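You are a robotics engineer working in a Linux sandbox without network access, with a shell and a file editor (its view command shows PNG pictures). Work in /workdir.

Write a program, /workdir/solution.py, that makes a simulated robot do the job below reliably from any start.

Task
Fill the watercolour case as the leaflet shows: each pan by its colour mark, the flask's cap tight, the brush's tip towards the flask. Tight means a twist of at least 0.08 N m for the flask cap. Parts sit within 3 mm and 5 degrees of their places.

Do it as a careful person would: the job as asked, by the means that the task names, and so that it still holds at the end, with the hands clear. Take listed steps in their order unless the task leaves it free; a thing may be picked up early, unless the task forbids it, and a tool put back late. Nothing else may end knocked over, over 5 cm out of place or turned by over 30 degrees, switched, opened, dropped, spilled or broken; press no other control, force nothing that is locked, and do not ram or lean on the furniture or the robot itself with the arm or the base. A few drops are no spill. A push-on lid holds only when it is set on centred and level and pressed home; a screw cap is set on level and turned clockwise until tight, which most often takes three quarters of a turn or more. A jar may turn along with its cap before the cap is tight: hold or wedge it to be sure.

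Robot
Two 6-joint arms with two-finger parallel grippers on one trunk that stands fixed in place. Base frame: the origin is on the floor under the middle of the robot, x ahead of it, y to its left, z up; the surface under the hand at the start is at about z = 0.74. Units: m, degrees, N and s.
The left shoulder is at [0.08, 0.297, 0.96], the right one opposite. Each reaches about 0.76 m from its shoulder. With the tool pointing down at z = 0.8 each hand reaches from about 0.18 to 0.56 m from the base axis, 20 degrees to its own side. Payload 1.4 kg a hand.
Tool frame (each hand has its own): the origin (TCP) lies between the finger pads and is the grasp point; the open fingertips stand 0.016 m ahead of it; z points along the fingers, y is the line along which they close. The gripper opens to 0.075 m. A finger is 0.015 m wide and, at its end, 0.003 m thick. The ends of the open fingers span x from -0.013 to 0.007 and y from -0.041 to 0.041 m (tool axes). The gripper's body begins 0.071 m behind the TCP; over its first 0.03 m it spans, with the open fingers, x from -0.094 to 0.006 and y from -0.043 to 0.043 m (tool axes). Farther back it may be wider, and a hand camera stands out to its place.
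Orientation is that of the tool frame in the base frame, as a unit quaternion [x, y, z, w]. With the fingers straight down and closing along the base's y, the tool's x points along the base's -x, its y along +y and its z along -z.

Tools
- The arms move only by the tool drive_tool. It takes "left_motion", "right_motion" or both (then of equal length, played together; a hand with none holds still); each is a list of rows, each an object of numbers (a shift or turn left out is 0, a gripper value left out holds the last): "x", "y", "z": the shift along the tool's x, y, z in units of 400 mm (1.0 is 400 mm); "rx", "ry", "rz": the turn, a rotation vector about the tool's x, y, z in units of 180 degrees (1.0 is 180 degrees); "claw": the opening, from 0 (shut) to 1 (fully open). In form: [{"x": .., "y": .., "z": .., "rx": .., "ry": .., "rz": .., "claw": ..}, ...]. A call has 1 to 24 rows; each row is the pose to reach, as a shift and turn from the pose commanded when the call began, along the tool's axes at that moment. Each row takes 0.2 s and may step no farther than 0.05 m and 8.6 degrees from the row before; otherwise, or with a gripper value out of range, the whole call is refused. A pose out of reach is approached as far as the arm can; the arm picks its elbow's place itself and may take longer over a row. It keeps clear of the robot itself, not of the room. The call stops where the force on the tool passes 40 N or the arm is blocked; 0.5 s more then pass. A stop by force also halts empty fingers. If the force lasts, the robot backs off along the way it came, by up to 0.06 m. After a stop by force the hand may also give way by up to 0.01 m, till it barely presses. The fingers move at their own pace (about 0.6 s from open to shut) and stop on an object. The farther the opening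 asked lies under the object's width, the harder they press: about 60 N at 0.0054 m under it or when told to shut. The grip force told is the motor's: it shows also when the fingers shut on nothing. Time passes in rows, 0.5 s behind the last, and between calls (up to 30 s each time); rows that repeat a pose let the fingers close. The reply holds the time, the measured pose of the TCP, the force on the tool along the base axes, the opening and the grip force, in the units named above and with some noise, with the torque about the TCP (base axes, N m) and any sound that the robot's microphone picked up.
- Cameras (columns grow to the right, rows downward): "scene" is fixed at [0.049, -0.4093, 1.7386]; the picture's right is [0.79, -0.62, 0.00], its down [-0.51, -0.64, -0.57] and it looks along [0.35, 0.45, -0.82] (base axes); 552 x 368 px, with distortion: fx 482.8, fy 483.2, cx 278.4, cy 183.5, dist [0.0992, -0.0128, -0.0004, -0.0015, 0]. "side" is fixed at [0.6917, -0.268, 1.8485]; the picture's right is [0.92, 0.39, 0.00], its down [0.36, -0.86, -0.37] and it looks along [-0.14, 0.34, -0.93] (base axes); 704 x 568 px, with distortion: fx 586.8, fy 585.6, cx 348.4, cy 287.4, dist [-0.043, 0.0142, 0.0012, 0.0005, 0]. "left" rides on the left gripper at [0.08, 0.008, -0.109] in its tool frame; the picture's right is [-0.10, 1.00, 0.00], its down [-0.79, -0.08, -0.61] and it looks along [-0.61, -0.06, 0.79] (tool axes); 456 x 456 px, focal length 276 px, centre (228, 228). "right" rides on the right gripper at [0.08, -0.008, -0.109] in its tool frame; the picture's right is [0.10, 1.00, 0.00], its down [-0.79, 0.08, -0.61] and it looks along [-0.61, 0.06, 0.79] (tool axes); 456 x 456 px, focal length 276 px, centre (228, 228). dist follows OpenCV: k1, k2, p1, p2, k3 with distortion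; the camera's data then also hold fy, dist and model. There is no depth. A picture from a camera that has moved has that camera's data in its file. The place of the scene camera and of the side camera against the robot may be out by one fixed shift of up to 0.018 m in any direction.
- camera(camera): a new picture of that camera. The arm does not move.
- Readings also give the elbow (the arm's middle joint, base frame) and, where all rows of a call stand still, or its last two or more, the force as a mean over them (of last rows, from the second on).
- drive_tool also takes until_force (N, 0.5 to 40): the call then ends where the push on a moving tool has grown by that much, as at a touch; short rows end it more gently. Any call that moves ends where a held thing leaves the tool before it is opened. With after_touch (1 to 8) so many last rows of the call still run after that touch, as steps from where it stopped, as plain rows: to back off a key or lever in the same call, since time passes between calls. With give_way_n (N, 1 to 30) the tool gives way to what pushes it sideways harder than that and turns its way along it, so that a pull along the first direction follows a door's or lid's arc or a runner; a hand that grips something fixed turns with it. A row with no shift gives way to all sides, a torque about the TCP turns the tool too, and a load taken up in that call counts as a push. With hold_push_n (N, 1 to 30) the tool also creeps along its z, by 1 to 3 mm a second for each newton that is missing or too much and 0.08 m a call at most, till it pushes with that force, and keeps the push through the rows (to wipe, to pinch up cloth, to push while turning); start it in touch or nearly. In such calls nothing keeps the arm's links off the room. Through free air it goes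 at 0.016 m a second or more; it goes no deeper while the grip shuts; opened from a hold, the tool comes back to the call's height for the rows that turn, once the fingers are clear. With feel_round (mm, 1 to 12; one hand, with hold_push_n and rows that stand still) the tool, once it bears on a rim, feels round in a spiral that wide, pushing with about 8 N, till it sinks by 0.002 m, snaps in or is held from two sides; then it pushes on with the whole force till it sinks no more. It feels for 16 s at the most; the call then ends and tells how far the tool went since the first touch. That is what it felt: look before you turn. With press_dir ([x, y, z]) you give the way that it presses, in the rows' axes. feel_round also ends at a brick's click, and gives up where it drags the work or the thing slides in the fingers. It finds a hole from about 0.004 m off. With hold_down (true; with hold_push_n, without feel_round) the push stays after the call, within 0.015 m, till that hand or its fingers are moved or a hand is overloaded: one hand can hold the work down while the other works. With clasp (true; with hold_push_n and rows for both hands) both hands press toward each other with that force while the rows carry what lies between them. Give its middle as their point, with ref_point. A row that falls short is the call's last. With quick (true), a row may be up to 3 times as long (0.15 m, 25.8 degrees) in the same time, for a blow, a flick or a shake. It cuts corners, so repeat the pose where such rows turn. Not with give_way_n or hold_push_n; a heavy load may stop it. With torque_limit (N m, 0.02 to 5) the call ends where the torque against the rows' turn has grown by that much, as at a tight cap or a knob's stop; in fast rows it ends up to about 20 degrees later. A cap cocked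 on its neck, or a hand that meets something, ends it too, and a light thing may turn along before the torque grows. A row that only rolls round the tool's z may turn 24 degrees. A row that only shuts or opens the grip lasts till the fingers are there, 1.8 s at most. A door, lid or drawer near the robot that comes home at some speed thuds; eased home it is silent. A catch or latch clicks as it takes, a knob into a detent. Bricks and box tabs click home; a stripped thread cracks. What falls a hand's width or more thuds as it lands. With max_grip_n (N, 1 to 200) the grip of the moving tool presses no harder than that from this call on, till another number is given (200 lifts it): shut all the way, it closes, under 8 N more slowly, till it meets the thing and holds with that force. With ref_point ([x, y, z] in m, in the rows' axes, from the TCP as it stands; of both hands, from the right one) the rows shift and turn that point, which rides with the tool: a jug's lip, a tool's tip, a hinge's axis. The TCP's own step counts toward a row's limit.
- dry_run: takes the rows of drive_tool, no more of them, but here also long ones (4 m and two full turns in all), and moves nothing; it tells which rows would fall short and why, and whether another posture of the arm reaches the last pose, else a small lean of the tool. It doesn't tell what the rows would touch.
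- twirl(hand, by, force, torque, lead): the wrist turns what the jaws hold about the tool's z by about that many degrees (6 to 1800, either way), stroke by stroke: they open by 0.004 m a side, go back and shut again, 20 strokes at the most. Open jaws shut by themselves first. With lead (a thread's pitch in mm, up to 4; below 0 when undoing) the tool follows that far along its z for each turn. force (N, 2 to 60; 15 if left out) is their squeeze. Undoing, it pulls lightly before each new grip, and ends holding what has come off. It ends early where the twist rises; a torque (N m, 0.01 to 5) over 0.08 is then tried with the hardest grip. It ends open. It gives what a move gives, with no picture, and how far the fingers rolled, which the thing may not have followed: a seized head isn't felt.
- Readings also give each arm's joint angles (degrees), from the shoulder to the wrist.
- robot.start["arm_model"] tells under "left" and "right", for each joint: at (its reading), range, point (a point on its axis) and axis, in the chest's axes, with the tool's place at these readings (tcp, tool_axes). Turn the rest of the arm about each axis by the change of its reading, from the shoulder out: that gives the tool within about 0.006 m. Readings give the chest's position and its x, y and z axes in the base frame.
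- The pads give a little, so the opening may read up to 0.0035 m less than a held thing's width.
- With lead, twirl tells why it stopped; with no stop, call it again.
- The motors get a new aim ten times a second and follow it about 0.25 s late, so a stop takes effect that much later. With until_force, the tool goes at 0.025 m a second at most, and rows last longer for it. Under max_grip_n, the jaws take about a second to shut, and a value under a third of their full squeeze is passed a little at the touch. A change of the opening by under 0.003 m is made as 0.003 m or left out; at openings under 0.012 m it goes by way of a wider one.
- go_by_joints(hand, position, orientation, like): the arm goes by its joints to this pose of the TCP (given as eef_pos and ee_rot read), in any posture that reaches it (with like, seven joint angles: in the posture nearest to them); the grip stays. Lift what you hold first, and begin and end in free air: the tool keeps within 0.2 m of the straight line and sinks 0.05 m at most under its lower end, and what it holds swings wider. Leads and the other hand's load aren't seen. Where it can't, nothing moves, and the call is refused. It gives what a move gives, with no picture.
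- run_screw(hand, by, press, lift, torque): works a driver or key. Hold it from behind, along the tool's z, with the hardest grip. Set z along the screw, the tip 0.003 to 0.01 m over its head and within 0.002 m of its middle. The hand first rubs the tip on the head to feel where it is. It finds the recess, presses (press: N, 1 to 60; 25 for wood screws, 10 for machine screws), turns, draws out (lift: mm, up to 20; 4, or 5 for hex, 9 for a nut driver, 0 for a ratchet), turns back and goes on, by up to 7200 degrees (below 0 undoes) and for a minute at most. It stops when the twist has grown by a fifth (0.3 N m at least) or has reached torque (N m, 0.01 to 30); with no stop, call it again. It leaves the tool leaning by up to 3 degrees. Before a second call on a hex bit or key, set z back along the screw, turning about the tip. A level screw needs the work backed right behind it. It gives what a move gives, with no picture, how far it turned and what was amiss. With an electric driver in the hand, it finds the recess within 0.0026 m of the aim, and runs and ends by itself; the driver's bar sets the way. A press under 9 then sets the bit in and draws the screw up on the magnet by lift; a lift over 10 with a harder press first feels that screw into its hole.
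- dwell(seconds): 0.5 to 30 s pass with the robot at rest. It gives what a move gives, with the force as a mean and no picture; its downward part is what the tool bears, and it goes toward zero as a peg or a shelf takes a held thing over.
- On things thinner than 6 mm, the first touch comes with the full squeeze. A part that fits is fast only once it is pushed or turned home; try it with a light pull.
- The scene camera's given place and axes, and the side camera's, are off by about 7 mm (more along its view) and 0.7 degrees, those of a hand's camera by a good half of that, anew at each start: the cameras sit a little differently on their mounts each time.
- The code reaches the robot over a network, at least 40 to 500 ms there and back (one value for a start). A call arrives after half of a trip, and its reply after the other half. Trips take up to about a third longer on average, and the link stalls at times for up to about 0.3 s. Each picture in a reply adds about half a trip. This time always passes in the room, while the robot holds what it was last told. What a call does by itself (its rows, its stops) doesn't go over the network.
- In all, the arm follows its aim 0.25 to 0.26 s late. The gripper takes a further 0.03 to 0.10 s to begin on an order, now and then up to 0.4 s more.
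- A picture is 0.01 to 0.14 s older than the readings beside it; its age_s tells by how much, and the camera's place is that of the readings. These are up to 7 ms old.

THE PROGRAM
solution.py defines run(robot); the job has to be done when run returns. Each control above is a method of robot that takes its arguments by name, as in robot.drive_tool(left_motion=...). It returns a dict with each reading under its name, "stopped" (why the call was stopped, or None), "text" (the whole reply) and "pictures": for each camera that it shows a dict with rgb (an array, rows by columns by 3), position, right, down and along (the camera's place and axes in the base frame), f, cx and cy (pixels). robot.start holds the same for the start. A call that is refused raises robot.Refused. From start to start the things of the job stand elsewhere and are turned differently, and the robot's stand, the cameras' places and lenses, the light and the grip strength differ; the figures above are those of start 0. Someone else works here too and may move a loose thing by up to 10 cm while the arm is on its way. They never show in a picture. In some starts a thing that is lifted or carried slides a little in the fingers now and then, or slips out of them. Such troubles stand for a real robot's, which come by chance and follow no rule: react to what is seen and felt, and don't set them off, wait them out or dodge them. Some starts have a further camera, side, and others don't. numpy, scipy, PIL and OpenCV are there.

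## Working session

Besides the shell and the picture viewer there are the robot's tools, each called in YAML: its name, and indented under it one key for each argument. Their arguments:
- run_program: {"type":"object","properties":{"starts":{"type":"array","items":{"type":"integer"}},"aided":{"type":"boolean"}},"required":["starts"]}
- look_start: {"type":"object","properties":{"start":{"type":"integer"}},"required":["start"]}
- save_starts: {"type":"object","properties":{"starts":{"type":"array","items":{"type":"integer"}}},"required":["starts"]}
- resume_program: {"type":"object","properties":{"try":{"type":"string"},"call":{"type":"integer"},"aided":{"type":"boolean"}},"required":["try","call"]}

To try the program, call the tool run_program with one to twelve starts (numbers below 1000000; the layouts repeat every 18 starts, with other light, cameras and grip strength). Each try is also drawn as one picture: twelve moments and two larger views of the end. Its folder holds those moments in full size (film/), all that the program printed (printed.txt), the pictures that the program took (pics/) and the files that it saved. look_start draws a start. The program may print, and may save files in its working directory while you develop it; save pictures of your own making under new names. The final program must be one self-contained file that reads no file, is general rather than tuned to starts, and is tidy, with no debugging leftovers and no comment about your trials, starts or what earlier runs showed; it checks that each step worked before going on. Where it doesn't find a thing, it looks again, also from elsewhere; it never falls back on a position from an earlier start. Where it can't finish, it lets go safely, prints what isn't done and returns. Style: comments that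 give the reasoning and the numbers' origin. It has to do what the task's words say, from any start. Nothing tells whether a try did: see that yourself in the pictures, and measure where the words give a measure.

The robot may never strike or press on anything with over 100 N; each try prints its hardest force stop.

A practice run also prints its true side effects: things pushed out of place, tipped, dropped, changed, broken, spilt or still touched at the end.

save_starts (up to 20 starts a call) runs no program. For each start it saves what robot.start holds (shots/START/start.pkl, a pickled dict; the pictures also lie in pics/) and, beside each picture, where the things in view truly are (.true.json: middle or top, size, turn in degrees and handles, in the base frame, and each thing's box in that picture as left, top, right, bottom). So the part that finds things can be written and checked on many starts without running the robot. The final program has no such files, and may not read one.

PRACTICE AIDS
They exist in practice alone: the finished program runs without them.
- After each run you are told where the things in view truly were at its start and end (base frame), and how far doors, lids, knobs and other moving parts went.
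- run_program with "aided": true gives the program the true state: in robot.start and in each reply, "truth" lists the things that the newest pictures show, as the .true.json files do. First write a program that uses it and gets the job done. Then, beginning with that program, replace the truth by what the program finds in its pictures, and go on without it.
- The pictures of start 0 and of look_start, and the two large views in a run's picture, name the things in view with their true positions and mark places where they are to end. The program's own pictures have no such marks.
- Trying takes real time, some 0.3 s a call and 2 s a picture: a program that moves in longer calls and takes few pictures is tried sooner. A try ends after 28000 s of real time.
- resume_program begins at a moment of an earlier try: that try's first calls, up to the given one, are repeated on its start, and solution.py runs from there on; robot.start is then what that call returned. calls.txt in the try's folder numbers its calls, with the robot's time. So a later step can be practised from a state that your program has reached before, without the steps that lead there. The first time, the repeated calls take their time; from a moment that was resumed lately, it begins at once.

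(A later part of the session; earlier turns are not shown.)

```bash
cd /workdir; wc -l parts/*.py; cat parts/p1_geom.py parts/p2_vision.py
```

```text
   147 parts/p1_geom.py
   279 parts/p2_vision.py
   166 parts/p3_models.py
   211 parts/p4_hand.py
   403 parts/p5_find.py
   242 parts/p6_plan.py
   225 parts/p7_job.py
   281 parts/p8_steps.py
  1954 total
import copy
import functools
import itertools

import cv2
import numpy as np
from scipy.optimize import least_squares, linear_sum_assignment
from scipy.spatial.transform import Rotation

MM = 1e-3
DEG = np.pi / 180
UP = np.array([0.0, 0.0, 1.0])


# ---------------------------------------------------------------- poses (4 x 4 matrices)

def pose(R=None, p=(0, 0, 0)):
    T = np.eye(4)
    if R is not None:
        T[:3, :3] = R
    T[:3, 3] = p
    return T


def shift(x=0.0, y=0.0, z=0.0):
    return pose(None, (x, y, z))


def turn(axis, angle):
    """Turn about the x, y or z axis."""
    i, j = {'x': (1, 2), 'y': (2, 0), 'z': (0, 1)}[axis]
    T = np.eye(4)
    T[i, i] = T[j, j] = np.cos(angle)
    T[j, i] = np.sin(angle)
    T[i, j] = -T[j, i]
    return T


def flat(x, y, z, yaw):
    """Pose of a thing that stands level."""
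    return shift(x, y, z) @ turn('z', yaw)


def inv(T):
    return pose(T[:3, :3].T, -T[:3, :3].T @ T[:3, 3])


def apply(T, points):
    return np.asarray(points) @ T[:3, :3].T + T[:3, 3]


def from_vec(v):
    """Pose from a shift and a rotation vector."""
    return pose(cv2.Rodrigues(np.array(v[3:6], float))[0], v[:3])


def to_vec(T):
    return np.r_[T[:3, 3], Rotation.from_matrix(T[:3, :3]).as_rotvec()]


def adjoint(T):
    """Turns a small shift and turn in the axes of the frame T into one in the outer axes."""
    R = T[:3, :3]
    return np.block([[R, np.cross(T[:3, 3], R.T).T], [np.zeros((3, 3)), R]])


def yaw_of(T):
    return np.arctan2(T[1, 0] - T[0, 1], T[0, 0] + T[1, 1])


def tilt_of(T):
    return np.arccos(np.clip(T[2, 2], -1, 1))


def level(T):
    return flat(*T[:3, 3], yaw_of(T))


def wrap(angle, period=2 * np.pi):
    return (angle + period / 2) % period - period / 2


def norm(v):
    return np.linalg.norm(v, axis=-1)


def unit(v):
    v = np.asarray(v, float)
    return v / np.maximum(norm(v), 1e-12)[..., None]


def between(A, B, share):
    """The pose a share of the way from A to B."""
    return A @ from_vec(share * to_vec(inv(A) @ B))


# ---------------------------------------------------------------- the arms' geometry
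# Link sizes and joint ranges are those of robot.start["arm_model"]. The six angles are: azimuth,
# shoulder, elbow, wrist pitch, wrist yaw and roll, with the same sense for both arms.

ARM_BASE = {'left': np.array([0.06, 0.3, 0.96]), 'right': np.array([0.06, -0.3, 0.96])}
SHOULDER_OUT, UPPER_ARM, FOREARM, WRIST_LINK = 0.02, 0.264, (0.245, 0.06), 0.074
TCP_OUT, TCP_AHEAD = 0.044, 0.1663       # the TCP from where the last two axes cross
FINGERS_DOWN = pose(np.diag([-1.0, 1.0, -1.0]))
JOINT_LOW = np.array([-140, -88, 14, -88, -88, -118]) * DEG    # the elbow is straight at 14 degrees
JOINT_HIGH = np.array([140, 118, 175, 88, 88, 118]) * DEG


def joint_frames(side, q):
    """Frames at the six joints and of the tool."""
    links = [pose(None, ARM_BASE[side]) @ turn('z', q[0]),
             shift(SHOULDER_OUT) @ turn('y', q[1]),
             shift(z=UPPER_ARM) @ turn('y', q[2] - np.pi / 2),
             shift(FOREARM[0], 0, FOREARM[1]) @ turn('y', q[3] - np.pi / 2),
             shift(z=-WRIST_LINK) @ turn('x', q[4]),
             turn('z', q[5]),
             shift(-TCP_OUT, 0, -TCP_AHEAD) @ FINGERS_DOWN]
    return list(itertools.accumulate(links, np.matmul))


def forward(side, q):
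    return joint_frames(side, q)[-1]


def joints_for(side, T):
    """Joint angles for one tool pose or a stack of them; beyond the arm's length the elbow comes out straight."""
    x, z = T[..., :3, 0], T[..., :3, 2]
    wrist = T[..., :3, 3] - TCP_OUT * x - TCP_AHEAD * z - ARM_BASE[side]
    azimuth = np.arctan2(wrist[..., 1], wrist[..., 0])
    c, s = np.cos(azimuth), np.sin(azimuth)
    wrist_yaw = np.arcsin(np.clip(c * z[..., 1] - s * z[..., 0], -1, 1))
    pitch = np.arctan2(-(c * z[..., 0] + s * z[..., 1]), -z[..., 2])
    out = np.hypot(wrist[..., 0], wrist[..., 1]) - SHOULDER_OUT + WRIST_LINK * np.sin(pitch)
    up = wrist[..., 2] + WRIST_LINK * np.cos(pitch)
    forearm = np.hypot(*FOREARM)
    bend = np.arccos(np.clip((out ** 2 + up ** 2 - UPPER_ARM ** 2 - forearm ** 2) / (2 * UPPER_ARM * forearm), -1, 1))
    shoulder = np.arctan2(out, up) - np.arctan2(forearm * np.sin(bend), UPPER_ARM + forearm * np.cos(bend))
    elbow = bend + np.arctan2(FOREARM[1], FOREARM[0])
    ahead = np.stack([c * np.cos(pitch), s * np.cos(pitch), -np.sin(pitch)], -1)
    roll = np.arctan2(-(ahead * T[..., :3, 1]).sum(-1), -(ahead * x).sum(-1))
    return np.stack([azimuth, shoulder, elbow, pitch - shoulder - elbow + np.pi, wrist_yaw, roll], -1)


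def tool_pose(p, heading, lean=0.0, side_lean=0.0):
    """Fingers down with the camera behind them as seen along heading; lean swings the tips ahead."""
    return flat(*p, heading) @ turn('y', -lean) @ turn('x', side_lean) @ FINGERS_DOWN


# ---------------------------------------------------------------- pictures and edge fitting

# Mixes of red, green and blue in which a thing stands out from what is round it.
CHANNELS = {'red': (1.0, 0.0, 0.0), 'blue': (0.0, 0.25, 0.75),
            'cold': (-1.0, 0.0, 1.0), 'crimson': (1.0, -1.3, 0.0)}


class Picture:
    """One camera picture with its lens; points are given in the camera's own frame."""

    def __init__(self, data, calibration=None):
        self.raw = np.asarray(data['rgb'])
        axes = np.array([data['right'], data['down'], data['along']], float).T
        self.given = pose(Rotation.from_matrix(axes).as_matrix(), data['position'])
        self.focal = np.array([data['f'], data.get('fy', data['f'])], float)
        self.centre = np.array([data['cx'], data['cy']], float) - 0.5     # pixel middles are whole numbers here
        self.dist = np.array(data.get('dist', np.zeros(5)), float)
        self.clear = np.ones(self.raw.shape[:2], np.uint8)               # 0 where the robot hides the view
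        self._channels, self.calibration = {}, calibration
        if calibration:
            self.q = joints_for(calibration.side, self.given @ inv(calibration.given_mount))

    @property
    def T(self):
        """The camera's true pose, as well as it is known by now."""
        return self.calibration.tool(self.q) @ self.calibration.mount

    def rgb(self):
        """Freed of the camera's own brightness and colour cast."""
        return (self.raw * self.calibration.gain).astype(np.float32)

    def channel(self, name):
        if name not in self._channels:
            self._channels[name] = (self.rgb.min(2) if name == 'white'
                                    else self.rgb @ np.array(CHANNELS[name], np.float32))
        return self._channels[name]

    def project(self, points):
        xy = points[..., :2] / np.maximum(points[..., 2:], 1e-3)
        if self.dist.any():
            k1, k2, p1, p2, k3 = self.dist
            x, y = xy[..., 0], xy[..., 1]
            r2 = np.minimum(x * x + y * y, 1.5)      # the polynomial folds back far outside the picture
            grow = 1 + r2 * (k1 + r2 * (k2 + r2 * k3))
            xy = np.stack([x * grow + 2 * p1 * x * y + p2 * (r2 + 2 * x * x),
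                           y * grow + 2 * p2 * x * y + p1 * (r2 + 2 * y * y)], -1)
        return xy * self.focal + self.centre

    def rays(self, pixels):
        pixels = np.asarray(pixels, float)
        xy = (pixels - self.centre) / self.focal
        for _ in range(6 if self.dist.any() else 0):
            xy = xy + (pixels - self.project(np.insert(xy, 2, 1.0, -1))) / self.focal
        return np.insert(xy, 2, 1.0, -1)

    def sees(self, points, border=3):
        pixels = self.project(points)
        size = np.array(self.clear.shape[::-1])
        inside = (points[..., 2] > 0.02) & (pixels >= border).all(-1) & (pixels <= size - 1 - border).all(-1)
        at = np.clip(np.rint(pixels), 0, size - 1).astype(int)
        return inside & (self.clear[at[..., 1], at[..., 0]] > 0)

    def cover(self, points, margin=2):
        """Mark the outline of a convex body as hidden."""
        hull = cv2.convexHull(np.rint(np.clip(self.project(points), -3000, 3000)).astype(np.int32))
        cv2.fillConvexPoly(self.clear, hull, 0)
        cv2.polylines(self.clear, [hull], True, 0, 2 * margin + 1)

    def without(self, bodies):
        """The same picture with these convex bodies (corners in the base frame) marked as hidden."""
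        other, back = copy.copy(self), inv(self.T)
        other.clear = self.clear.copy()
        for corners in bodies:
            if apply(back, corners)[:, 2].min() > 0.02:
                other.cover(apply(back, corners))
        return other

    def colour(self, points):
        """Median colour at those of the points that are in view, or None."""
        points = points[self.sees(points, 1)]
        return np.median(sample(self.rgb, self.project(points)[None])[0], 0) if len(points) else None


def sample(image, pixels, how=cv2.INTER_LINEAR):
    return cv2.remap(image, np.asarray(pixels, np.float32), None, how, borderMode=cv2.BORDER_REPLICATE)


SIDES = np.array([(1.0, 0, 0), (0, 1.0, 0), (-1.0, 0, 0), (0, -1.0, 0)])


def faces(out, least=0.15):
    """An upright face with this normal shows if the eye is that far in front of it for its height."""
    return out - least * UP


class Edges:
    """Points on a thing's edges, each with the edge's direction, the way to its brighter side, the
    channel in which that holds, the part it belongs to and the sides from which it can be seen."""

    def __init__(self):
        self.rows, self.boxes = [], []

    def point(self, at, along, bright, channel, part, when=()):
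        self.rows.append((at, along, np.array(bright, float), channel, part, (*when, UP, UP)[:2]))

    def line(self, a, b, bright, channel, part, when=(), step=3 * MM, trim=1.5 * MM):
        a, b = np.array(a, float), np.array(b, float)
        along, length = unit(b - a), norm(b - a) - 2 * trim
        count = max(2, int(round(length / step)))
        for s in (np.arange(count) + 0.5) / count:
            self.point(a + along * (trim + s * length), along, bright, channel, part, when)
        return self

    def side(self, centre, half, out, *look, **spacing):
        """That side of a level rectangle which lies towards out."""
        middle, reach = centre + out * (*half, 0), np.cross(UP, out) * (*half, 0)
        return self.line(middle - reach, middle + reach, *look, **spacing)

    def rectangle(self, centre, half, inside_bright, channel, part, **spacing):
        for out in SIDES:
            self.side(centre, half, out, -out if inside_bright else out, channel, part, **spacing)
        return self

    def circle(self, centre, radius, inside_bright, channel, part, count=32, when=lambda out: ()):
        for angle in np.arange(count) * 2 * np.pi / count:
            out = np.array([np.cos(angle), np.sin(angle), 0.0])
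            self.point(centre + radius * out, np.cross(UP, out), -out if inside_bright else out, channel, part,
                       when(out))
        return self

    def box(self, centre, half):
        """A solid part that can hide edges."""
        self.boxes.append((np.array(centre, float), np.array(half, float)))
        return self

    def done(self):
        self.points, self.along, self.bright, self.channels, self.parts, self.when = map(np.array, zip(*self.rows))
        return self

    def above(self, height):
        """Only the edges that still show when the thing is sunk this deep into something."""
        other = Edges()
        other.rows, other.boxes = [row for row in self.rows if row[0][2] > height], self.boxes
        return other.done()

    def unhidden(self, eye):
        """Which points can be seen from eye (in the thing's frame) past the thing's own solid parts."""
        ray = unit(eye - self.points) + 1e-9
        seen = ((self.when * ray[:, None]).sum(-1) > 0).all(1)
        for centre, half in self.boxes:
            a, b = (centre - half - self.points) / ray, (centre + half - self.points) / ray
            enter, leave = np.minimum(a, b).max(1), np.maximum(a, b).min(1)
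            seen &= ~((leave > enter) & (leave > 2 * MM))
        return seen


def box_corners(centre, half):
    return np.array(centre) + np.array(list(itertools.product((-1, 1), repeat=3))) * half


def edge_pixels(picture, T, edges):
    """For a thing at T in the camera's frame: the edge points in view, their pixels and their normals."""
    points = apply(T, edges.points)
    index = np.flatnonzero(picture.sees(points) & edges.unhidden(inv(T)[:3, 3]))
    points = points[index]
    pixels = picture.project(points)
    along = unit(picture.project(points + 0.1 * MM * edges.along[index] @ T[:3, :3].T) - pixels)
    normal = along[:, ::-1] * (1, -1)
    bright = picture.project(points + 0.1 * MM * edges.bright[index] @ T[:3, :3].T) - pixels
    return index, pixels, normal * np.where((bright * normal).sum(1) < 0, -1, 1)[:, None]


def find_steps(picture, channels, pixels, normal, reach):
    """Offset along each normal of the clearest dark-to-bright step within reach pixels, and its slope in grey
    levels a pixel. In the channel 'any', every change of colour counts."""
    offsets = np.arange(-reach - 1.0, reach + 1.01, 0.25)
    line = pixels[:, None] + offsets[:, None] * normal[:, None]
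    along = (normal[:, ::-1] * (1, -1))[:, None]
    slope = np.zeros((len(line), len(offsets) - 4), np.float32)
    for name in set(channels):
        rows, image = channels == name, picture.rgb if name == 'any' else picture.channel(name)
        profile = np.mean([sample(image, line[rows] + aside * along[rows], cv2.INTER_CUBIC) for aside in (-1, 0, 1)], 0)
        change = profile[:, 4:] - profile[:, :-4]
        slope[rows] = 0.5 * norm(change) if name == 'any' else change
    offsets, middle = offsets[3:-3], slope[:, 1:-1]
    peak = (middle >= slope[:, :-2]) & (middle > slope[:, 2:])
    best = np.argmax(np.where(peak, middle, 0) * np.exp(-0.5 * (offsets / reach) ** 2), 1)
    rows = np.arange(len(best))
    low, top, high = slope[rows, best], slope[rows, best + 1], slope[rows, best + 2]
    fine = np.clip(0.5 * (high - low) / np.maximum(2 * top - low - high, 1e-6), -1, 1)
    return offsets[best] + 0.25 * fine, np.where(peak[rows, best], top, 0)


class Fit:
    """A thing's pose T in a camera's frame. count edge points agree with it: that is share of those in
    view, and whole of those that face the camera."""

    def __init__(self, T, information=np.zeros((6, 6)), good=(), parts=(), possible=1):
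        self.T, self.information = T, information
        self.count = int(np.sum(good))
        self.share, self.whole = self.count / max(len(good), 1), self.count / possible
        self.parts = {part: (good[parts == part].sum(), (parts == part).sum()) for part in set(parts)}

    def covariance(self):
        """Errors of neighbouring edge points go together, so the formal scatter is doubled and has a floor."""
        return 4 * np.linalg.inv(self.information + np.eye(6)) + np.diag(np.repeat((0.3 * MM, 0.05 * DEG), 3) ** 2)


def fit_edges(picture, edges, T, sigma, reaches=(6, 4, 2.5, 1.5, 1.5), prior=None, least_slope=4.0):
    """Move the pose T till the model's edges lie on the picture's. sigma tells how far (shift and turn, in
    the thing's axes) the pose may plausibly lie from the prior. Blur and shade make bright things look a
    fraction of a pixel larger or smaller, which must not pass for nearness: that is a seventh unknown."""
    prior, bloom = T if prior is None else prior, 0.0
    stiffness = np.diag(1 / np.square(np.r_[sigma, 0.15]))
    for reach in reaches:
        index, pixels, normal = edge_pixels(picture, T, edges)
        if len(index) < 8:
            return Fit(T)
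        offset, slope = find_steps(picture, edges.channels[index], pixels, normal, reach)
        goal, points = pixels + offset[:, None] * normal, edges.points[index]
        trust = np.clip(slope / (4 * least_slope), 0, 1) * (slope > least_slope)
        noise = max(0.25, reach / 4 - 0.15)        # pixels; a quarter pixel is the scatter on a clean edge
        for _ in range(4):
            pixels = picture.project(apply(T, points))
            miss = ((goal - pixels) * normal).sum(1) - bloom
            moves = [np.broadcast_to(e, points.shape) for e in np.eye(3)] + [np.cross(e, points) for e in np.eye(3)]
            J = np.stack([((picture.project(apply(T, points + 1e-6 * move)) - pixels) * normal).sum(1) / 1e-6
                          for move in moves] + [np.ones(len(points))], 1)
            weight = trust / (1 + (miss / (1.5 * noise)) ** 2) ** 2 / noise ** 2
            information = J.T @ (J * weight[:, None])
            step = np.linalg.solve(information + stiffness,
                                   J.T @ (weight * miss) + stiffness @ np.r_[to_vec(inv(T) @ prior), -bloom])
            T, bloom = T @ from_vec(step[:6]), bloom + step[6]
    good = (slope > least_slope) & (abs(miss) < 0.8)
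    information = information[:6, :6] - np.outer(information[6, :6], information[6, :6]) / (information + stiffness)[6, 6]
    return Fit(T, information, good, edges.parts[index], max(edges.unhidden(inv(T)[:3, 3]).sum(), len(index)))


def slope_spectra(picture, channel, grid, size):
    """The picture laid out flat on this grid of points, as the spectra of its slopes and of where it is seen."""
    seen = cv2.erode(picture.sees(grid).astype(np.float32), np.ones((3, 3)))
    pixels_per_cell = norm(grid[0, 1] - grid[0, 0]) * picture.focal[0] / np.median(grid[seen > 0, 2] if seen.any() else 1)
    view = sample(cv2.GaussianBlur(picture.channel(channel), (0, 0), max(0.3, 0.4 * pixels_per_cell)), picture.project(grid))
    view = cv2.GaussianBlur(view, (0, 0), 0.7)
    slope = np.dstack([cv2.Sobel(view, cv2.CV_32F, 1, 0), cv2.Sobel(view, cv2.CV_32F, 0, 1)]) / 8
    # Slopes saturate at a few times the pictures' grain, so that the light hardly matters; a point that
    # is in view and finds no slope counts against the pose.
    field = np.dstack([slope / (norm(slope)[..., None] + 4.0), np.full_like(seen, -0.2)]) * seen[..., None]
    return [cv2.dft(np.pad(layer, (0, size - len(grid)))) for layer in cv2.split(field)]


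def search_edges(picture, kind, T, span, yaws, keep):
    """The best few poses within span of T in its own plane. The picture is laid out flat at the height of
    each of the thing's top faces, and the slopes in it are matched with that face's edges for each yaw."""
    edges, cell = kind.edges, kind.cell
    arm, half = int(norm(edges.points[:, :2]).max() / cell) + 2, int(span / cell) + 1
    ticks = np.arange(-arm - half, arm + half + 1) * cell
    size, scores = cv2.getOptimalDFTSize(len(ticks)), np.zeros((len(yaws), 2 * half + 1, 2 * half + 1), np.float32)
    for top, channel in kind.tops.items():
        use = (abs(edges.points[:, 2] - top) < 0.4 * MM) & (edges.bright[:, 2] == 0)
        points, bright = edges.points[use] / cell, unit(edges.bright[use])
        spectra = slope_spectra(picture, channel, apply(T, np.stack(np.broadcast_arrays(ticks, ticks[:, None], top), -1)), size)
        for yaw, score in zip(yaws, scores):
            R = turn('z', yaw)[:2, :2]
            at, weight = points[:, :2] @ R.T + arm, np.insert(bright[:, :2] @ R.T, 2, 1.0, 1) / len(points)
            stencil = np.zeros((3, size, size), np.float32)
            for corner in itertools.product((0, 1), repeat=2):
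                cells = np.floor(at).astype(int) + corner
                np.add.at(stencil, (slice(None), cells[:, 1], cells[:, 0]), weight.T * np.prod(1 - abs(at - cells), 1))
            product = sum(cv2.mulSpectrums(a, cv2.dft(b), 0, conjB=True) for a, b in zip(spectra, stencil))
            score += cv2.idft(product, flags=cv2.DFT_SCALE | cv2.DFT_REAL_OUTPUT)[:len(score), :len(score)]
    score, best_yaw, found = scores.max(0), scores.argmax(0), []
    while len(found) < keep and score.max() > 0.08:
        row, column = np.unravel_index(score.argmax(), score.shape)
        found.append(T @ flat((column - half) * cell, (row - half) * cell, 0, yaws[best_yaw[row, column]]))
        cv2.circle(score, (int(column), int(row)), int(10 * MM / cell), 0, -1)
    return found
```

```bash
cd /workdir; cat parts/p3_models.py parts/p4_hand.py
```

```text
# ---------------------------------------------------------------- the kit, measured in close pictures
# Each thing's frame has its origin under its middle, on the surface that it stands on.

TABLE = 0.74

CASE_HALF, CASE_INNER, FLOOR, RIM = (125 * MM, 85 * MM), (117.9 * MM, 77.9 * MM), 12.4 * MM, 20 * MM
SOCKET, SOCKET_HALF, SOCKET_INNER, SOCKET_TOP = (88 * MM, 30 * MM), (21.5 * MM,) * 2, (16.5 * MM,) * 2, 23.9 * MM

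INSERT_HALF, PLATE = (80 * MM, 54 * MM), 6 * MM
POCKETS = [(x * MM, y * MM) for y in (25, -25) for x in (-54, -18, 18, 54)]      # in the leaflet's order
POCKET_HALF = (11 * MM, 16.5 * MM)
MARK_Y, MARK_HALF = 48 * MM, (10.5 * MM, 4 * MM)
INSERT_PLACE = shift(-30 * MM, 18 * MM, FLOOR)            # where its holes lie over the pins
HOLES, HOLE_RADIUS = [(-36 * MM, -1 * MM), (70 * MM, 3 * MM)], 3.1 * MM
TAB_HALF, TAB_TOP = (4 * MM, 12 * MM), 22 * MM

PAN_HALF, PAN_RIM, PAN_TOP, PAINT_HALF = (10.5 * MM, 16 * MM), 14 * MM, 15 * MM, (9.1 * MM, 14.5 * MM)
BAND_HALF, BAND_FOOT, BAND_TOP = (10.6 * MM, 16.1 * MM), 7.2 * MM, 13.2 * MM
FLASK_HALF, SHOULDER, FLASK_TOP, NECK_RADIUS, MOUTH_RADIUS = (16 * MM,) * 2, 38 * MM, 48 * MM, 10.4 * MM, 7.2 * MM
CAP_RADIUS, CAP_TOP, THREAD = 14.5 * MM, 14 * MM, 6 * MM       # set on, the cap is two turns above the shoulder

# The brush's frame lies on its axis, halfway along it, with x towards the tip.
BRUSH_PLACE, CRADLES = shift(-17 * MM, -58 * MM, 24 * MM), (-54.5 * MM, 11.7 * MM)
BRUSH_HALF, HANDLE_END, FERRULE_END, BRUSH_ON_REST = (77.5 * MM, 5 * MM), 27.8 * MM, 52 * MM, 17 * MM


def add_walls(edges, centre, outer, inner, top, part, step):
    """The insides of four walls on the case's floor; upright faces are darker than level ones."""
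    for out in SIDES:
        edges.side((*centre, top), inner, out, UP, 'red', part, [faces(-out)], step=step)
        edges.side((*centre, FLOOR), inner, out, -out, 'red', part, [faces(-out)], step=step, trim=3 * MM)
        half = np.where(out[:2], np.subtract(outer, inner) / 2, outer)
        edges.box((*(centre + out[:2] * np.add(outer, inner) / 2), (top + FLOOR) / 2), (*half, (top - FLOOR) / 2))


def case_edges():
    edges = Edges().rectangle((0, 0, RIM), CASE_HALF, True, 'red', 'rim', step=6 * MM, trim=7 * MM)
    add_walls(edges, (0, 0), CASE_HALF, CASE_INNER, RIM, 'walls', 8 * MM)
    add_walls(edges, SOCKET, SOCKET_HALF, SOCKET_INNER, SOCKET_TOP, 'socket', 3 * MM)
    for out in SIDES:
        edges.side((0, 0, 2.7 * MM), CASE_HALF, out, UP, 'red', 'foot', [faces(out)], step=12 * MM, trim=7 * MM)
        edges.side((*SOCKET, SOCKET_TOP), SOCKET_HALF, out, UP, 'red', 'socket', [faces(out)], trim=3 * MM)
        edges.side((*SOCKET, FLOOR), SOCKET_HALF, out, out, 'red', 'socket', [faces(out)], trim=3 * MM)
    return edges.done()


def insert_edges():
    edges = Edges().rectangle((0, 0, PLATE), INSERT_HALF, True, 'blue', 'outline', trim=6 * MM, step=4 * MM)
    for x, y in POCKETS:
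        edges.rectangle((x, y, PLATE), POCKET_HALF, False, 'blue', 'pockets', step=4 * MM)
        edges.rectangle((x, np.sign(y) * MARK_Y, PLATE + 0.3 * MM), MARK_HALF, False, 'white', 'marks', step=4 * MM)
    for x, y in HOLES:
        edges.circle((x, y, PLATE), HOLE_RADIUS, False, 'blue', 'holes', 12)
    return edges.box((0, 0, (TAB_TOP + PLATE) / 2), (TAB_HALF[0] + MM, TAB_HALF[1] + MM, (TAB_TOP - PLATE) / 2 + MM)).done()


def pan_edges():
    """The paint stands 1 mm proud of a white rim; below that a painted band runs round the white body."""
    edges, spacing = Edges(), dict(trim=2 * MM, step=2.5 * MM)
    for out in SIDES:
        edges.side((0, 0, PAN_RIM), PAINT_HALF, out, out, 'white', 'paint', [out], **spacing)
        edges.side((0, 0, BAND_TOP), BAND_HALF, out, UP - out, 'white', 'rim', [out], **spacing)
        edges.side((0, 0, PAN_TOP), PAINT_HALF, out, out, 'white', 'paint', [-out, out + 0.8 * UP], **spacing)
        edges.side((0, 0, PAN_RIM), PAN_HALF, out, -out, 'white', 'rim', [-out, out + 0.8 * UP], **spacing)
        edges.side((0, 0, PAN_RIM), PAN_HALF, out, -out, 'any', 'rim', [-out - 0.8 * UP], **spacing)
        edges.side((0, 0, BAND_FOOT), BAND_HALF, out, -UP, 'white', 'band', [faces(out, 0.35)], **spacing)
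        edges.side((0, 0, 1 * MM), PAN_HALF, out, UP, 'white', 'foot', [faces(out, 0.35)], **spacing)
    return edges.done()


def flask_edges():
    """Mostly the outline: the side towards the camera is darker than the shoulder only in a steep view."""
    edges = Edges()
    for out in SIDES:
        shoulder = (0, 0, SHOULDER), FLASK_HALF, out, -out
        edges.side(*shoulder, 'cold', 'shoulder', [-out], trim=3 * MM)
        edges.side(*shoulder, 'blue', 'shoulder', [out, 0.45 * UP - out], trim=3 * MM)
        edges.side((0, 0, 1.3 * MM), FLASK_HALF, out, UP, 'cold', 'body', [faces(out)], trim=3 * MM)
        for aside in (np.cross(UP, out), np.cross(out, UP)):
            corner = (out + aside) * FLASK_HALF[0]
            edges.line(corner + 4 * MM * UP, corner + 34 * MM * UP, -aside - out, 'cold', 'body', [faces(out), -aside])
    edges.circle(FLASK_TOP * UP, MOUTH_RADIUS, False, 'blue', 'neck', 24)
    edges.circle(FLASK_TOP * UP, NECK_RADIUS, True, 'blue', 'neck', 24, lambda out: [faces(out), 0.45 * UP - out])
    return edges.box((0, 0, 43 * MM), (9 * MM, 9 * MM, 4 * MM)).done()


def cap_edges():
    """The outline only: on the near side the top's edge and the ribs' upper ends look alike. The smooth
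    top is 0.5 mm narrower than the ribs, and dark where the hand shades it."""
    edges = Edges().circle(CAP_TOP * UP, CAP_RADIUS - 0.5 * MM, True, 'any', 'top', 48, lambda out: [0.2 * UP - out])
    return edges.circle(0 * UP, CAP_RADIUS - 0.2 * MM, True, 'white', 'foot', 48, lambda out: [faces(out, 0.3)]).done()


def brush_edges():
    """As seen from along its z; the handle tapers over its last 14 mm to a radius of 2.7 mm. Its flanks
    are shaded, so that it looks 0.3 mm a side thinner than it is."""
    edges, end, radius = Edges(), BRUSH_HALF[0], BRUSH_HALF[1] - 0.3 * MM
    for s in (1, -1):
        edges.line((14 * MM - end, s * radius, 0), (HANDLE_END, s * radius, 0), (0, -s, 0), 'crimson', 'handle', step=4 * MM)
        edges.line((-end, s * 2.7 * MM, 0), (14 * MM - end, s * radius, 0), (0, -s, 0), 'crimson', 'handle')
    across = dict(step=0.5 * MM, trim=0)
    edges.line((HANDLE_END, -2 * MM, 4.8 * MM), (HANDLE_END, 2 * MM, 4.8 * MM), (-1, 0, 0), 'crimson', 'ferrule', **across)
    edges.line((FERRULE_END, -2 * MM, 4.3 * MM), (FERRULE_END, 2 * MM, 4.3 * MM), (-1, 0, 0), 'white', 'ferrule', **across)
    return edges.line((-end, -MM, 2.5 * MM), (-end, MM, 2.5 * MM), (1, 0, 0), 'crimson', 'end', **across).done()


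def finger_edges(gap):
    """The fingers' outlines against a bright ground, in the tool's frame."""
    edges = Edges()
    for s in (1, -1):
        def at(x, out, z):
            return np.array([x * MM, s * (gap / 2 + out * MM), z * MM])
        back = [at(6, 3.4, 12.5), at(6, 5.7, -1), at(6, 7.7, -12), at(6, 10.6, -19), at(6, 16.4, -33)]
        for a, b in zip(back, back[1:]):
            edges.line(a, b, (0, s, 0), 'red', 'back', (), 1.5 * MM, 0)
        edges.line(at(-6, 0.1, 15.8), at(-25.5, 0.55, -4.1), (0, -s, 0), 'red', 'face', (), 1.5 * MM, 0)
        edges.line(at(5.5, 0.6, 16.2), at(5.5, 1.6, 16.2), (1, 0, 1), 'red', 'tip', (), 0.3 * MM, 0)
    edges.done().when[:] = -UP            # the camera is behind the tips
    return edges


def finger_hulls(gap):
    """Each finger as two convex pieces: a triangular plate, straight on the camera's side, that thickens upward."""
    sections = [(16.5, -6, 3), (-15, -36, 8.5), (-71, -88, 32)]          # z, x of the slanted edge, thickness
    return [np.array([(x * MM, s * (gap / 2 + out * MM), z * MM) for z, far, thick in pair
                      for x, out in ((6.5, 0), (6.5, thick), (far, 0), (far, 3))])
            for s in (1, -1) for pair in zip(sections, sections[1:])]


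class Kind:
    """A kind of thing: its edges, its size, the boxes that fingers must keep off, how it is searched for
    (the height and channel of each top face, and the cell size) and after which turn it looks the same. A part named
    as telling shows which end is which."""

    def __init__(self, edges, half, height, solids, tops, cell, period=np.pi, telling=None):
        self.edges, self.half, self.height = edges, np.array(half), height
        self.solids = solids or [((0, 0, height / 2), (*half, height / 2))]
        self.tops, self.cell, self.period, self.telling = tops, cell, period, telling
        ticks = [np.linspace(-h, h, 2 + int(h / (6 * MM))) for h in half]
        self.footprint = np.array(list(itertools.product(*ticks, [0.0])))

    def yaws(self, span):
        """Turns within span either way, so close that no edge is more than a cell off."""
        step = 1.5 * self.cell / norm(self.half)
        count = int(min(span, self.period / 2) / step + 0.5)
        return np.arange(-count, count + 1) * step


CASE_SOLIDS = (case_edges().boxes + [((x, BRUSH_PLACE[1, 3], 18 * MM), (3 * MM, 8 * MM, 6.3 * MM)) for x in CRADLES]
               + [(apply(INSERT_PLACE, (*hole, 6 * MM)), (2.6 * MM, 2.6 * MM, 6 * MM)) for hole in HOLES])
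TAB_SOLID = ((0, 0, (TAB_TOP + PLATE) / 2), (*TAB_HALF, (TAB_TOP - PLATE) / 2))
FLASK_SOLIDS = [((0, 0, SHOULDER / 2), (*FLASK_HALF, SHOULDER / 2)), ((0, 0, FLASK_TOP / 2), (9 * MM, 9 * MM, FLASK_TOP / 2))]
# The brush's rest, in the frame of the brush that lies on it: a plate and two notched blocks.
REST_SOLIDS = [(np.array(centre) * MM, np.array(half) * MM) for centre, half in (
    ((-8, 0, -14.5), (45, 16, 2.5)), ((-41, 0, -7), (3, 9, 6)), ((25, 0, -7), (3, 9, 6)))]

CASE = Kind(case_edges(), CASE_HALF, SOCKET_TOP, CASE_SOLIDS, {RIM: 'red'}, 4 * MM, telling='socket')
INSERT = Kind(insert_edges(), INSERT_HALF, PLATE, [TAB_SOLID], {PLATE: 'white'}, 2.5 * MM, telling='holes')
PAN = Kind(pan_edges(), PAN_HALF, PAN_TOP, None, {PAN_RIM: 'white'}, 1 * MM)
FLASK = Kind(flask_edges(), FLASK_HALF, FLASK_TOP, FLASK_SOLIDS, {SHOULDER: 'cold', FLASK_TOP: 'blue'}, 1.5 * MM, np.pi / 2)
CAP = Kind(cap_edges(), (CAP_RADIUS,) * 2, CAP_TOP, None, {CAP_TOP: 'white'}, 1.5 * MM, 1e-9)
BRUSH = Kind(brush_edges(), BRUSH_HALF, BRUSH_HALF[1], [((0, 0, 0), (*BRUSH_HALF, BRUSH_HALF[1]))],
             {0.0: 'crimson', 4.8 * MM: 'crimson'}, 2 * MM, 2 * np.pi, 'ferrule')
REST = Kind(None, (53 * MM, 16 * MM), 0.0, REST_SOLIDS, None, None)


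# ---------------------------------------------------------------- one arm with its camera

class Calibration:
    """What lies between an arm's readings and the truth: an offset for each joint (6 values), the camera's
    place on its mount (6) and a shift and tilt of the arm's base (5). It is found from views of the case,
    which is known to stand level on the table, and from the look of the fingers."""

    # The task names errors of 2 to 6 degrees at the tool, and about 4 mm and 0.4 degrees at the mount.
    SPREAD = np.r_[[1 * DEG] * 3, [2.5 * DEG] * 3, [4 * MM] * 3, [0.5 * DEG] * 3, [15 * MM] * 3, [0.6 * DEG] * 2]
    PLAY = 0.12 * DEG            # the joints' backlash, which no offset accounts for

    def __init__(self, side, given_mount):
        self.side, self.given_mount = side, given_mount
        self.values, self.gain = np.zeros(len(self.SPREAD)), np.ones(3)
        self.views, self.fingers, self.anchors = [], None, {}

    @property
    def known(self):
        return len(self.views) > 3

    @property
    def mount(self):
        return from_vec(self.values[6:12]) @ self.given_mount

    @property
    def base(self):
        return shift(*ARM_BASE[self.side]) @ from_vec([*self.values[12:], 0]) @ shift(*-ARM_BASE[self.side])

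    def tool(self, q):
        """True pose of the tool at these joint readings."""
        return self.base @ forward(self.side, q + self.values[:6])

    def readings(self, T):
        """Joint readings at which the tool truly is at T."""
        return joints_for(self.side, inv(self.base) @ T) - self.values[:6]

    def slopes(self, q, T):
        """How each value shifts and turns a frame T that rides on the camera, in that frame's axes."""
        frames = [inv(T) @ self.base @ F for F in joint_frames(self.side, q + self.values[:6])]
        joints = [adjoint(F)[:, axis] for F, axis in zip(frames, (5, 4, 4, 4, 3, 5))]
        return np.column_stack([*joints, adjoint(frames[6]), adjoint(inv(T) @ shift(*ARM_BASE[self.side]))[:, :5]])

    def solve(self):
        """Least squares over the views (joint readings, fit, number of the case's place at the time)."""
        places = {place: self.tool(q) @ self.mount @ fit.T for q, fit, place in self.views}
        places = {place: flat(*T[:2, 3], TABLE, yaw_of(T)) for place, T in places.items()}
        count = len(self.values)
        unknowns = np.eye(count + 3 * len(places))
        own, of_place = unknowns[:count], dict(zip(places, unknowns[count:].reshape(-1, 3, len(unknowns))))
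        usual = tool_pose((0.35, ARM_BASE[self.side][1], 0.8), 0.0)
        for iteration in range(8):
            terms = []          # slopes, what is missing, and its covariance
            for q, fit, place in self.views:
                T = self.tool(q) @ self.mount @ fit.T
                J = self.slopes(q, T)
                terms.append((J @ own - np.eye(6)[:, (0, 1, 5)] @ of_place[place], to_vec(inv(T) @ places[place]),
                              fit.covariance() + self.PLAY ** 2 * J[:, :6] @ J[:, :6].T))
            if self.fingers:
                terms.append((own[6:12], to_vec(inv(self.mount @ self.fingers.T)), self.fingers.covariance()))
            for place in self.anchors.keys() & places.keys():      # where the other arm has seen the case
                terms.append((of_place[place], to_vec(inv(places[place]) @ self.anchors[place])[[0, 1, 5]],
                              np.diag([2 * MM, 2 * MM, 0.5 * DEG]) ** 2))
            # However the tool is turned from its reading, the task puts its place within some millimetres.
            q = joints_for(self.side, usual)
            J = self.slopes(q, self.tool(q))[:3]
            J[:, 6:12] = 0
            terms.append((J @ own, (inv(self.tool(q)) @ usual)[:3, 3], np.eye(3) * (6 * MM) ** 2))
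            normal = own.T @ np.diag(self.SPREAD ** -2 - 1) @ own + unknowns
            right = -own.T @ (self.values / self.SPREAD ** 2)
            for J, miss, covariance in terms:
                weight = np.linalg.inv(covariance)
                if iteration > 2:          # by now a view that still disagrees is a wrong one
                    weight /= 1 + miss @ weight @ miss / 20
                normal += J.T @ weight @ J
                right += J.T @ weight @ miss
            step = np.linalg.solve(normal, right)
            self.values = self.values + own @ step
            for place, rows in of_place.items():
                x, y, yaw = rows @ step
                places[place] = places[place] @ flat(x, y, 0, yaw)


class Hand:
    """Moves one arm in true poses. The rows of a call count from the last command, so that is kept here."""

    # Friction leaves each joint about this far short of its command, so it is led by as much.
    LEAD = np.array([0.2, 0.7, 0.5, 0.35, 0.3, 0.35]) * DEG
    FULL_GAP = 0.075
    BODY_ROW = 312               # the gripper's body fills the hand camera's picture from here down

    def __init__(self, robot, side):
        self.robot, self.side = robot, side
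        self.outward = 1 if side == 'left' else -1
        self.take(robot.dwell(seconds=0.5))
        self.command, self.astray = self.read, False
        given = Picture(robot.camera(camera=side)['pictures'][side]).given
        self.calibration = Calibration(side, inv(self.read) @ given)

    def take(self, reply):
        self.reply = reply
        self.read = pose(Rotation.from_quat(reply[self.side + '_ee_rot']).as_matrix(), reply[self.side + '_eef_pos'])
        self.q, self.gap = joints_for(self.side, self.read), reply[self.side + '_finger_gap']

    def call(self, control, **arguments):
        """Use a control that leaves the command unknown."""
        self.take(control(**arguments))
        self.command, self.astray = self.read, True

    @property
    def pose(self):
        return self.calibration.tool(self.q)

    def azimuth(self, p):
        return np.arctan2(*(np.asarray(p)[:2] - ARM_BASE[self.side][:2])[::-1])

    def margin(self, T):
        """Angle to the nearest joint limit at one true pose or a stack of them."""
        q = self.calibration.readings(T)
        return np.minimum(q - JOINT_LOW, JOINT_HIGH - q).min(-1)

    def drive(self, commands, gap=None, **options):
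        """Send the commands (poses as read) in as few calls as may be. False if the arm was stopped."""
        steps = []
        for T in commands:          # a row may step 0.05 m and 8.6 degrees
            last = steps[-1] if steps else self.command
            change = to_vec(inv(last) @ T)
            count = 1 + int(max(norm(change[:3]) / 0.048, norm(change[3:]) / (8 * DEG)))
            steps += [between(last, T, (k + 1) / count) for k in range(count)]
        while steps:
            batch, steps = steps[:20], steps[20:]          # 20 rows stay under half a turn
            rows = [dict(zip(('x', 'y', 'z', 'rx', 'ry', 'rz'),
                             map(float, to_vec(inv(self.command) @ T).round(7) / np.repeat((0.4, np.pi), 3))))
                    for T in batch]
            if gap is not None:
                rows[0]['claw'] = float(np.clip(gap / self.FULL_GAP, 0, 1))
            self.take(self.robot.drive_tool(**{self.side + '_motion': rows}, **options))
            if self.reply['stopped']:
                self.command, self.astray = self.read, True
                return False
            self.command = batch[-1]
        return True

    def fingers(self, gap):
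        self.drive([self.command], gap)

    def follow(self, path, gap=None, **options):
        """Go along true poses, each joint led by its friction in the way that it has to move."""
        commands, before = [], self.q
        for q in self.calibration.readings(np.array(path)):
            lead = self.LEAD * np.clip((q - before) / (0.15 * DEG), -1, 1)
            commands.append(forward(self.side, np.clip(q + lead, JOINT_LOW, JOINT_HIGH)))
            before = q
        return self.drive(commands + commands[-1:], gap, **options)

    def move(self, *goals, speed=0.1, gap=None, **options):
        """In straight lines through the goals at about that many metres a second; a row takes 0.2 s."""
        path = [self.pose]
        for T in goals:
            start = path[-1]
            change = to_vec(inv(start) @ T)
            count = 1 + int(max(norm(change[:3]), 0.25 * norm(change[3:])) / (0.2 * speed))
            path += [between(start, T, (k + 1) / count) for k in range(count)]
        return self.follow(path[1:], gap, **options)

    def lifted(self, T, rise):
        """T raised; where that would overstretch the arm it is also drawn towards the shoulder."""
        inward = unit(ARM_BASE[self.side][:2] - T[:2, 3])
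        raised = np.array([shift(*inward * back, max(rise, 0.0)) @ T for back in np.arange(0, 0.1, 0.004)])
        return raised[np.argmax(self.margin(raised) >= min(self.margin(T), 10 * DEG) - 1e-6)]

    def rise(self, by, speed=0.1):
        """Straight up into free air, where go_by_joints can make a lost command known again."""
        done = self.move(self.lifted(self.pose, by), speed=speed)
        if self.astray:
            T = self.read
            try:
                self.take(self.robot.go_by_joints(
                    hand=self.side, position=T[:3, 3].tolist(), like=list(self.reply[self.side + '_joint angles']),
                    orientation=Rotation.from_matrix(T[:3, :3]).as_quat().tolist()))
                self.command, self.astray = T, False
            except self.robot.Refused:
                pass
        return done

    def route(self, T, height):
        """A way to T with evenly turning joints and with the TCP at that height or above."""
        start = self.pose
        ends = [self.lifted(end, height - end[2, 3]) for end in (start, T)]
        q = self.calibration.readings(np.array(ends))
        count = 1 + int(max(abs(q[1] - q[0]).max() / (7 * DEG), norm(ends[1][:3, 3] - ends[0][:3, 3]) / 0.035))
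        across = [self.calibration.tool(q[0] + (q[1] - q[0]) * k / count) for k in range(count + 1)]
        across = [self.lifted(step, height - step[2, 3]) for step in across]
        up, down = ([between(a, b, share) for share in np.linspace(0, 1, 2 + int(norm(a[:3, 3] - b[:3, 3]) / 0.02))[1:-1]]
                    for a, b in ((start, ends[0]), (ends[1], T)))
        path = up + across + down + [T]
        return [b for a, b in zip([start] + path, path) if norm(to_vec(inv(a) @ b)) > 1e-4] or [T]

    def travel(self, T, height=TABLE + 0.1, gap=None):
        if self.astray:
            self.rise(0.03)
        return self.follow(self.route(T, height), gap)

    def look(self):
        """A picture from the hand, with the fingers masked and the camera's true pose in T."""
        picture = Picture(self.robot.camera(camera=self.side)['pictures'][self.side], self.calibration)
        picture.clear[self.BODY_ROW:] = 0
        for hull in finger_hulls(self.gap):       # an unknown mount may be off by 7 mm, or 14 pixels
            picture.cover(apply(inv(self.calibration.mount), hull), 2 if self.calibration.fingers else 14)
        return picture
```

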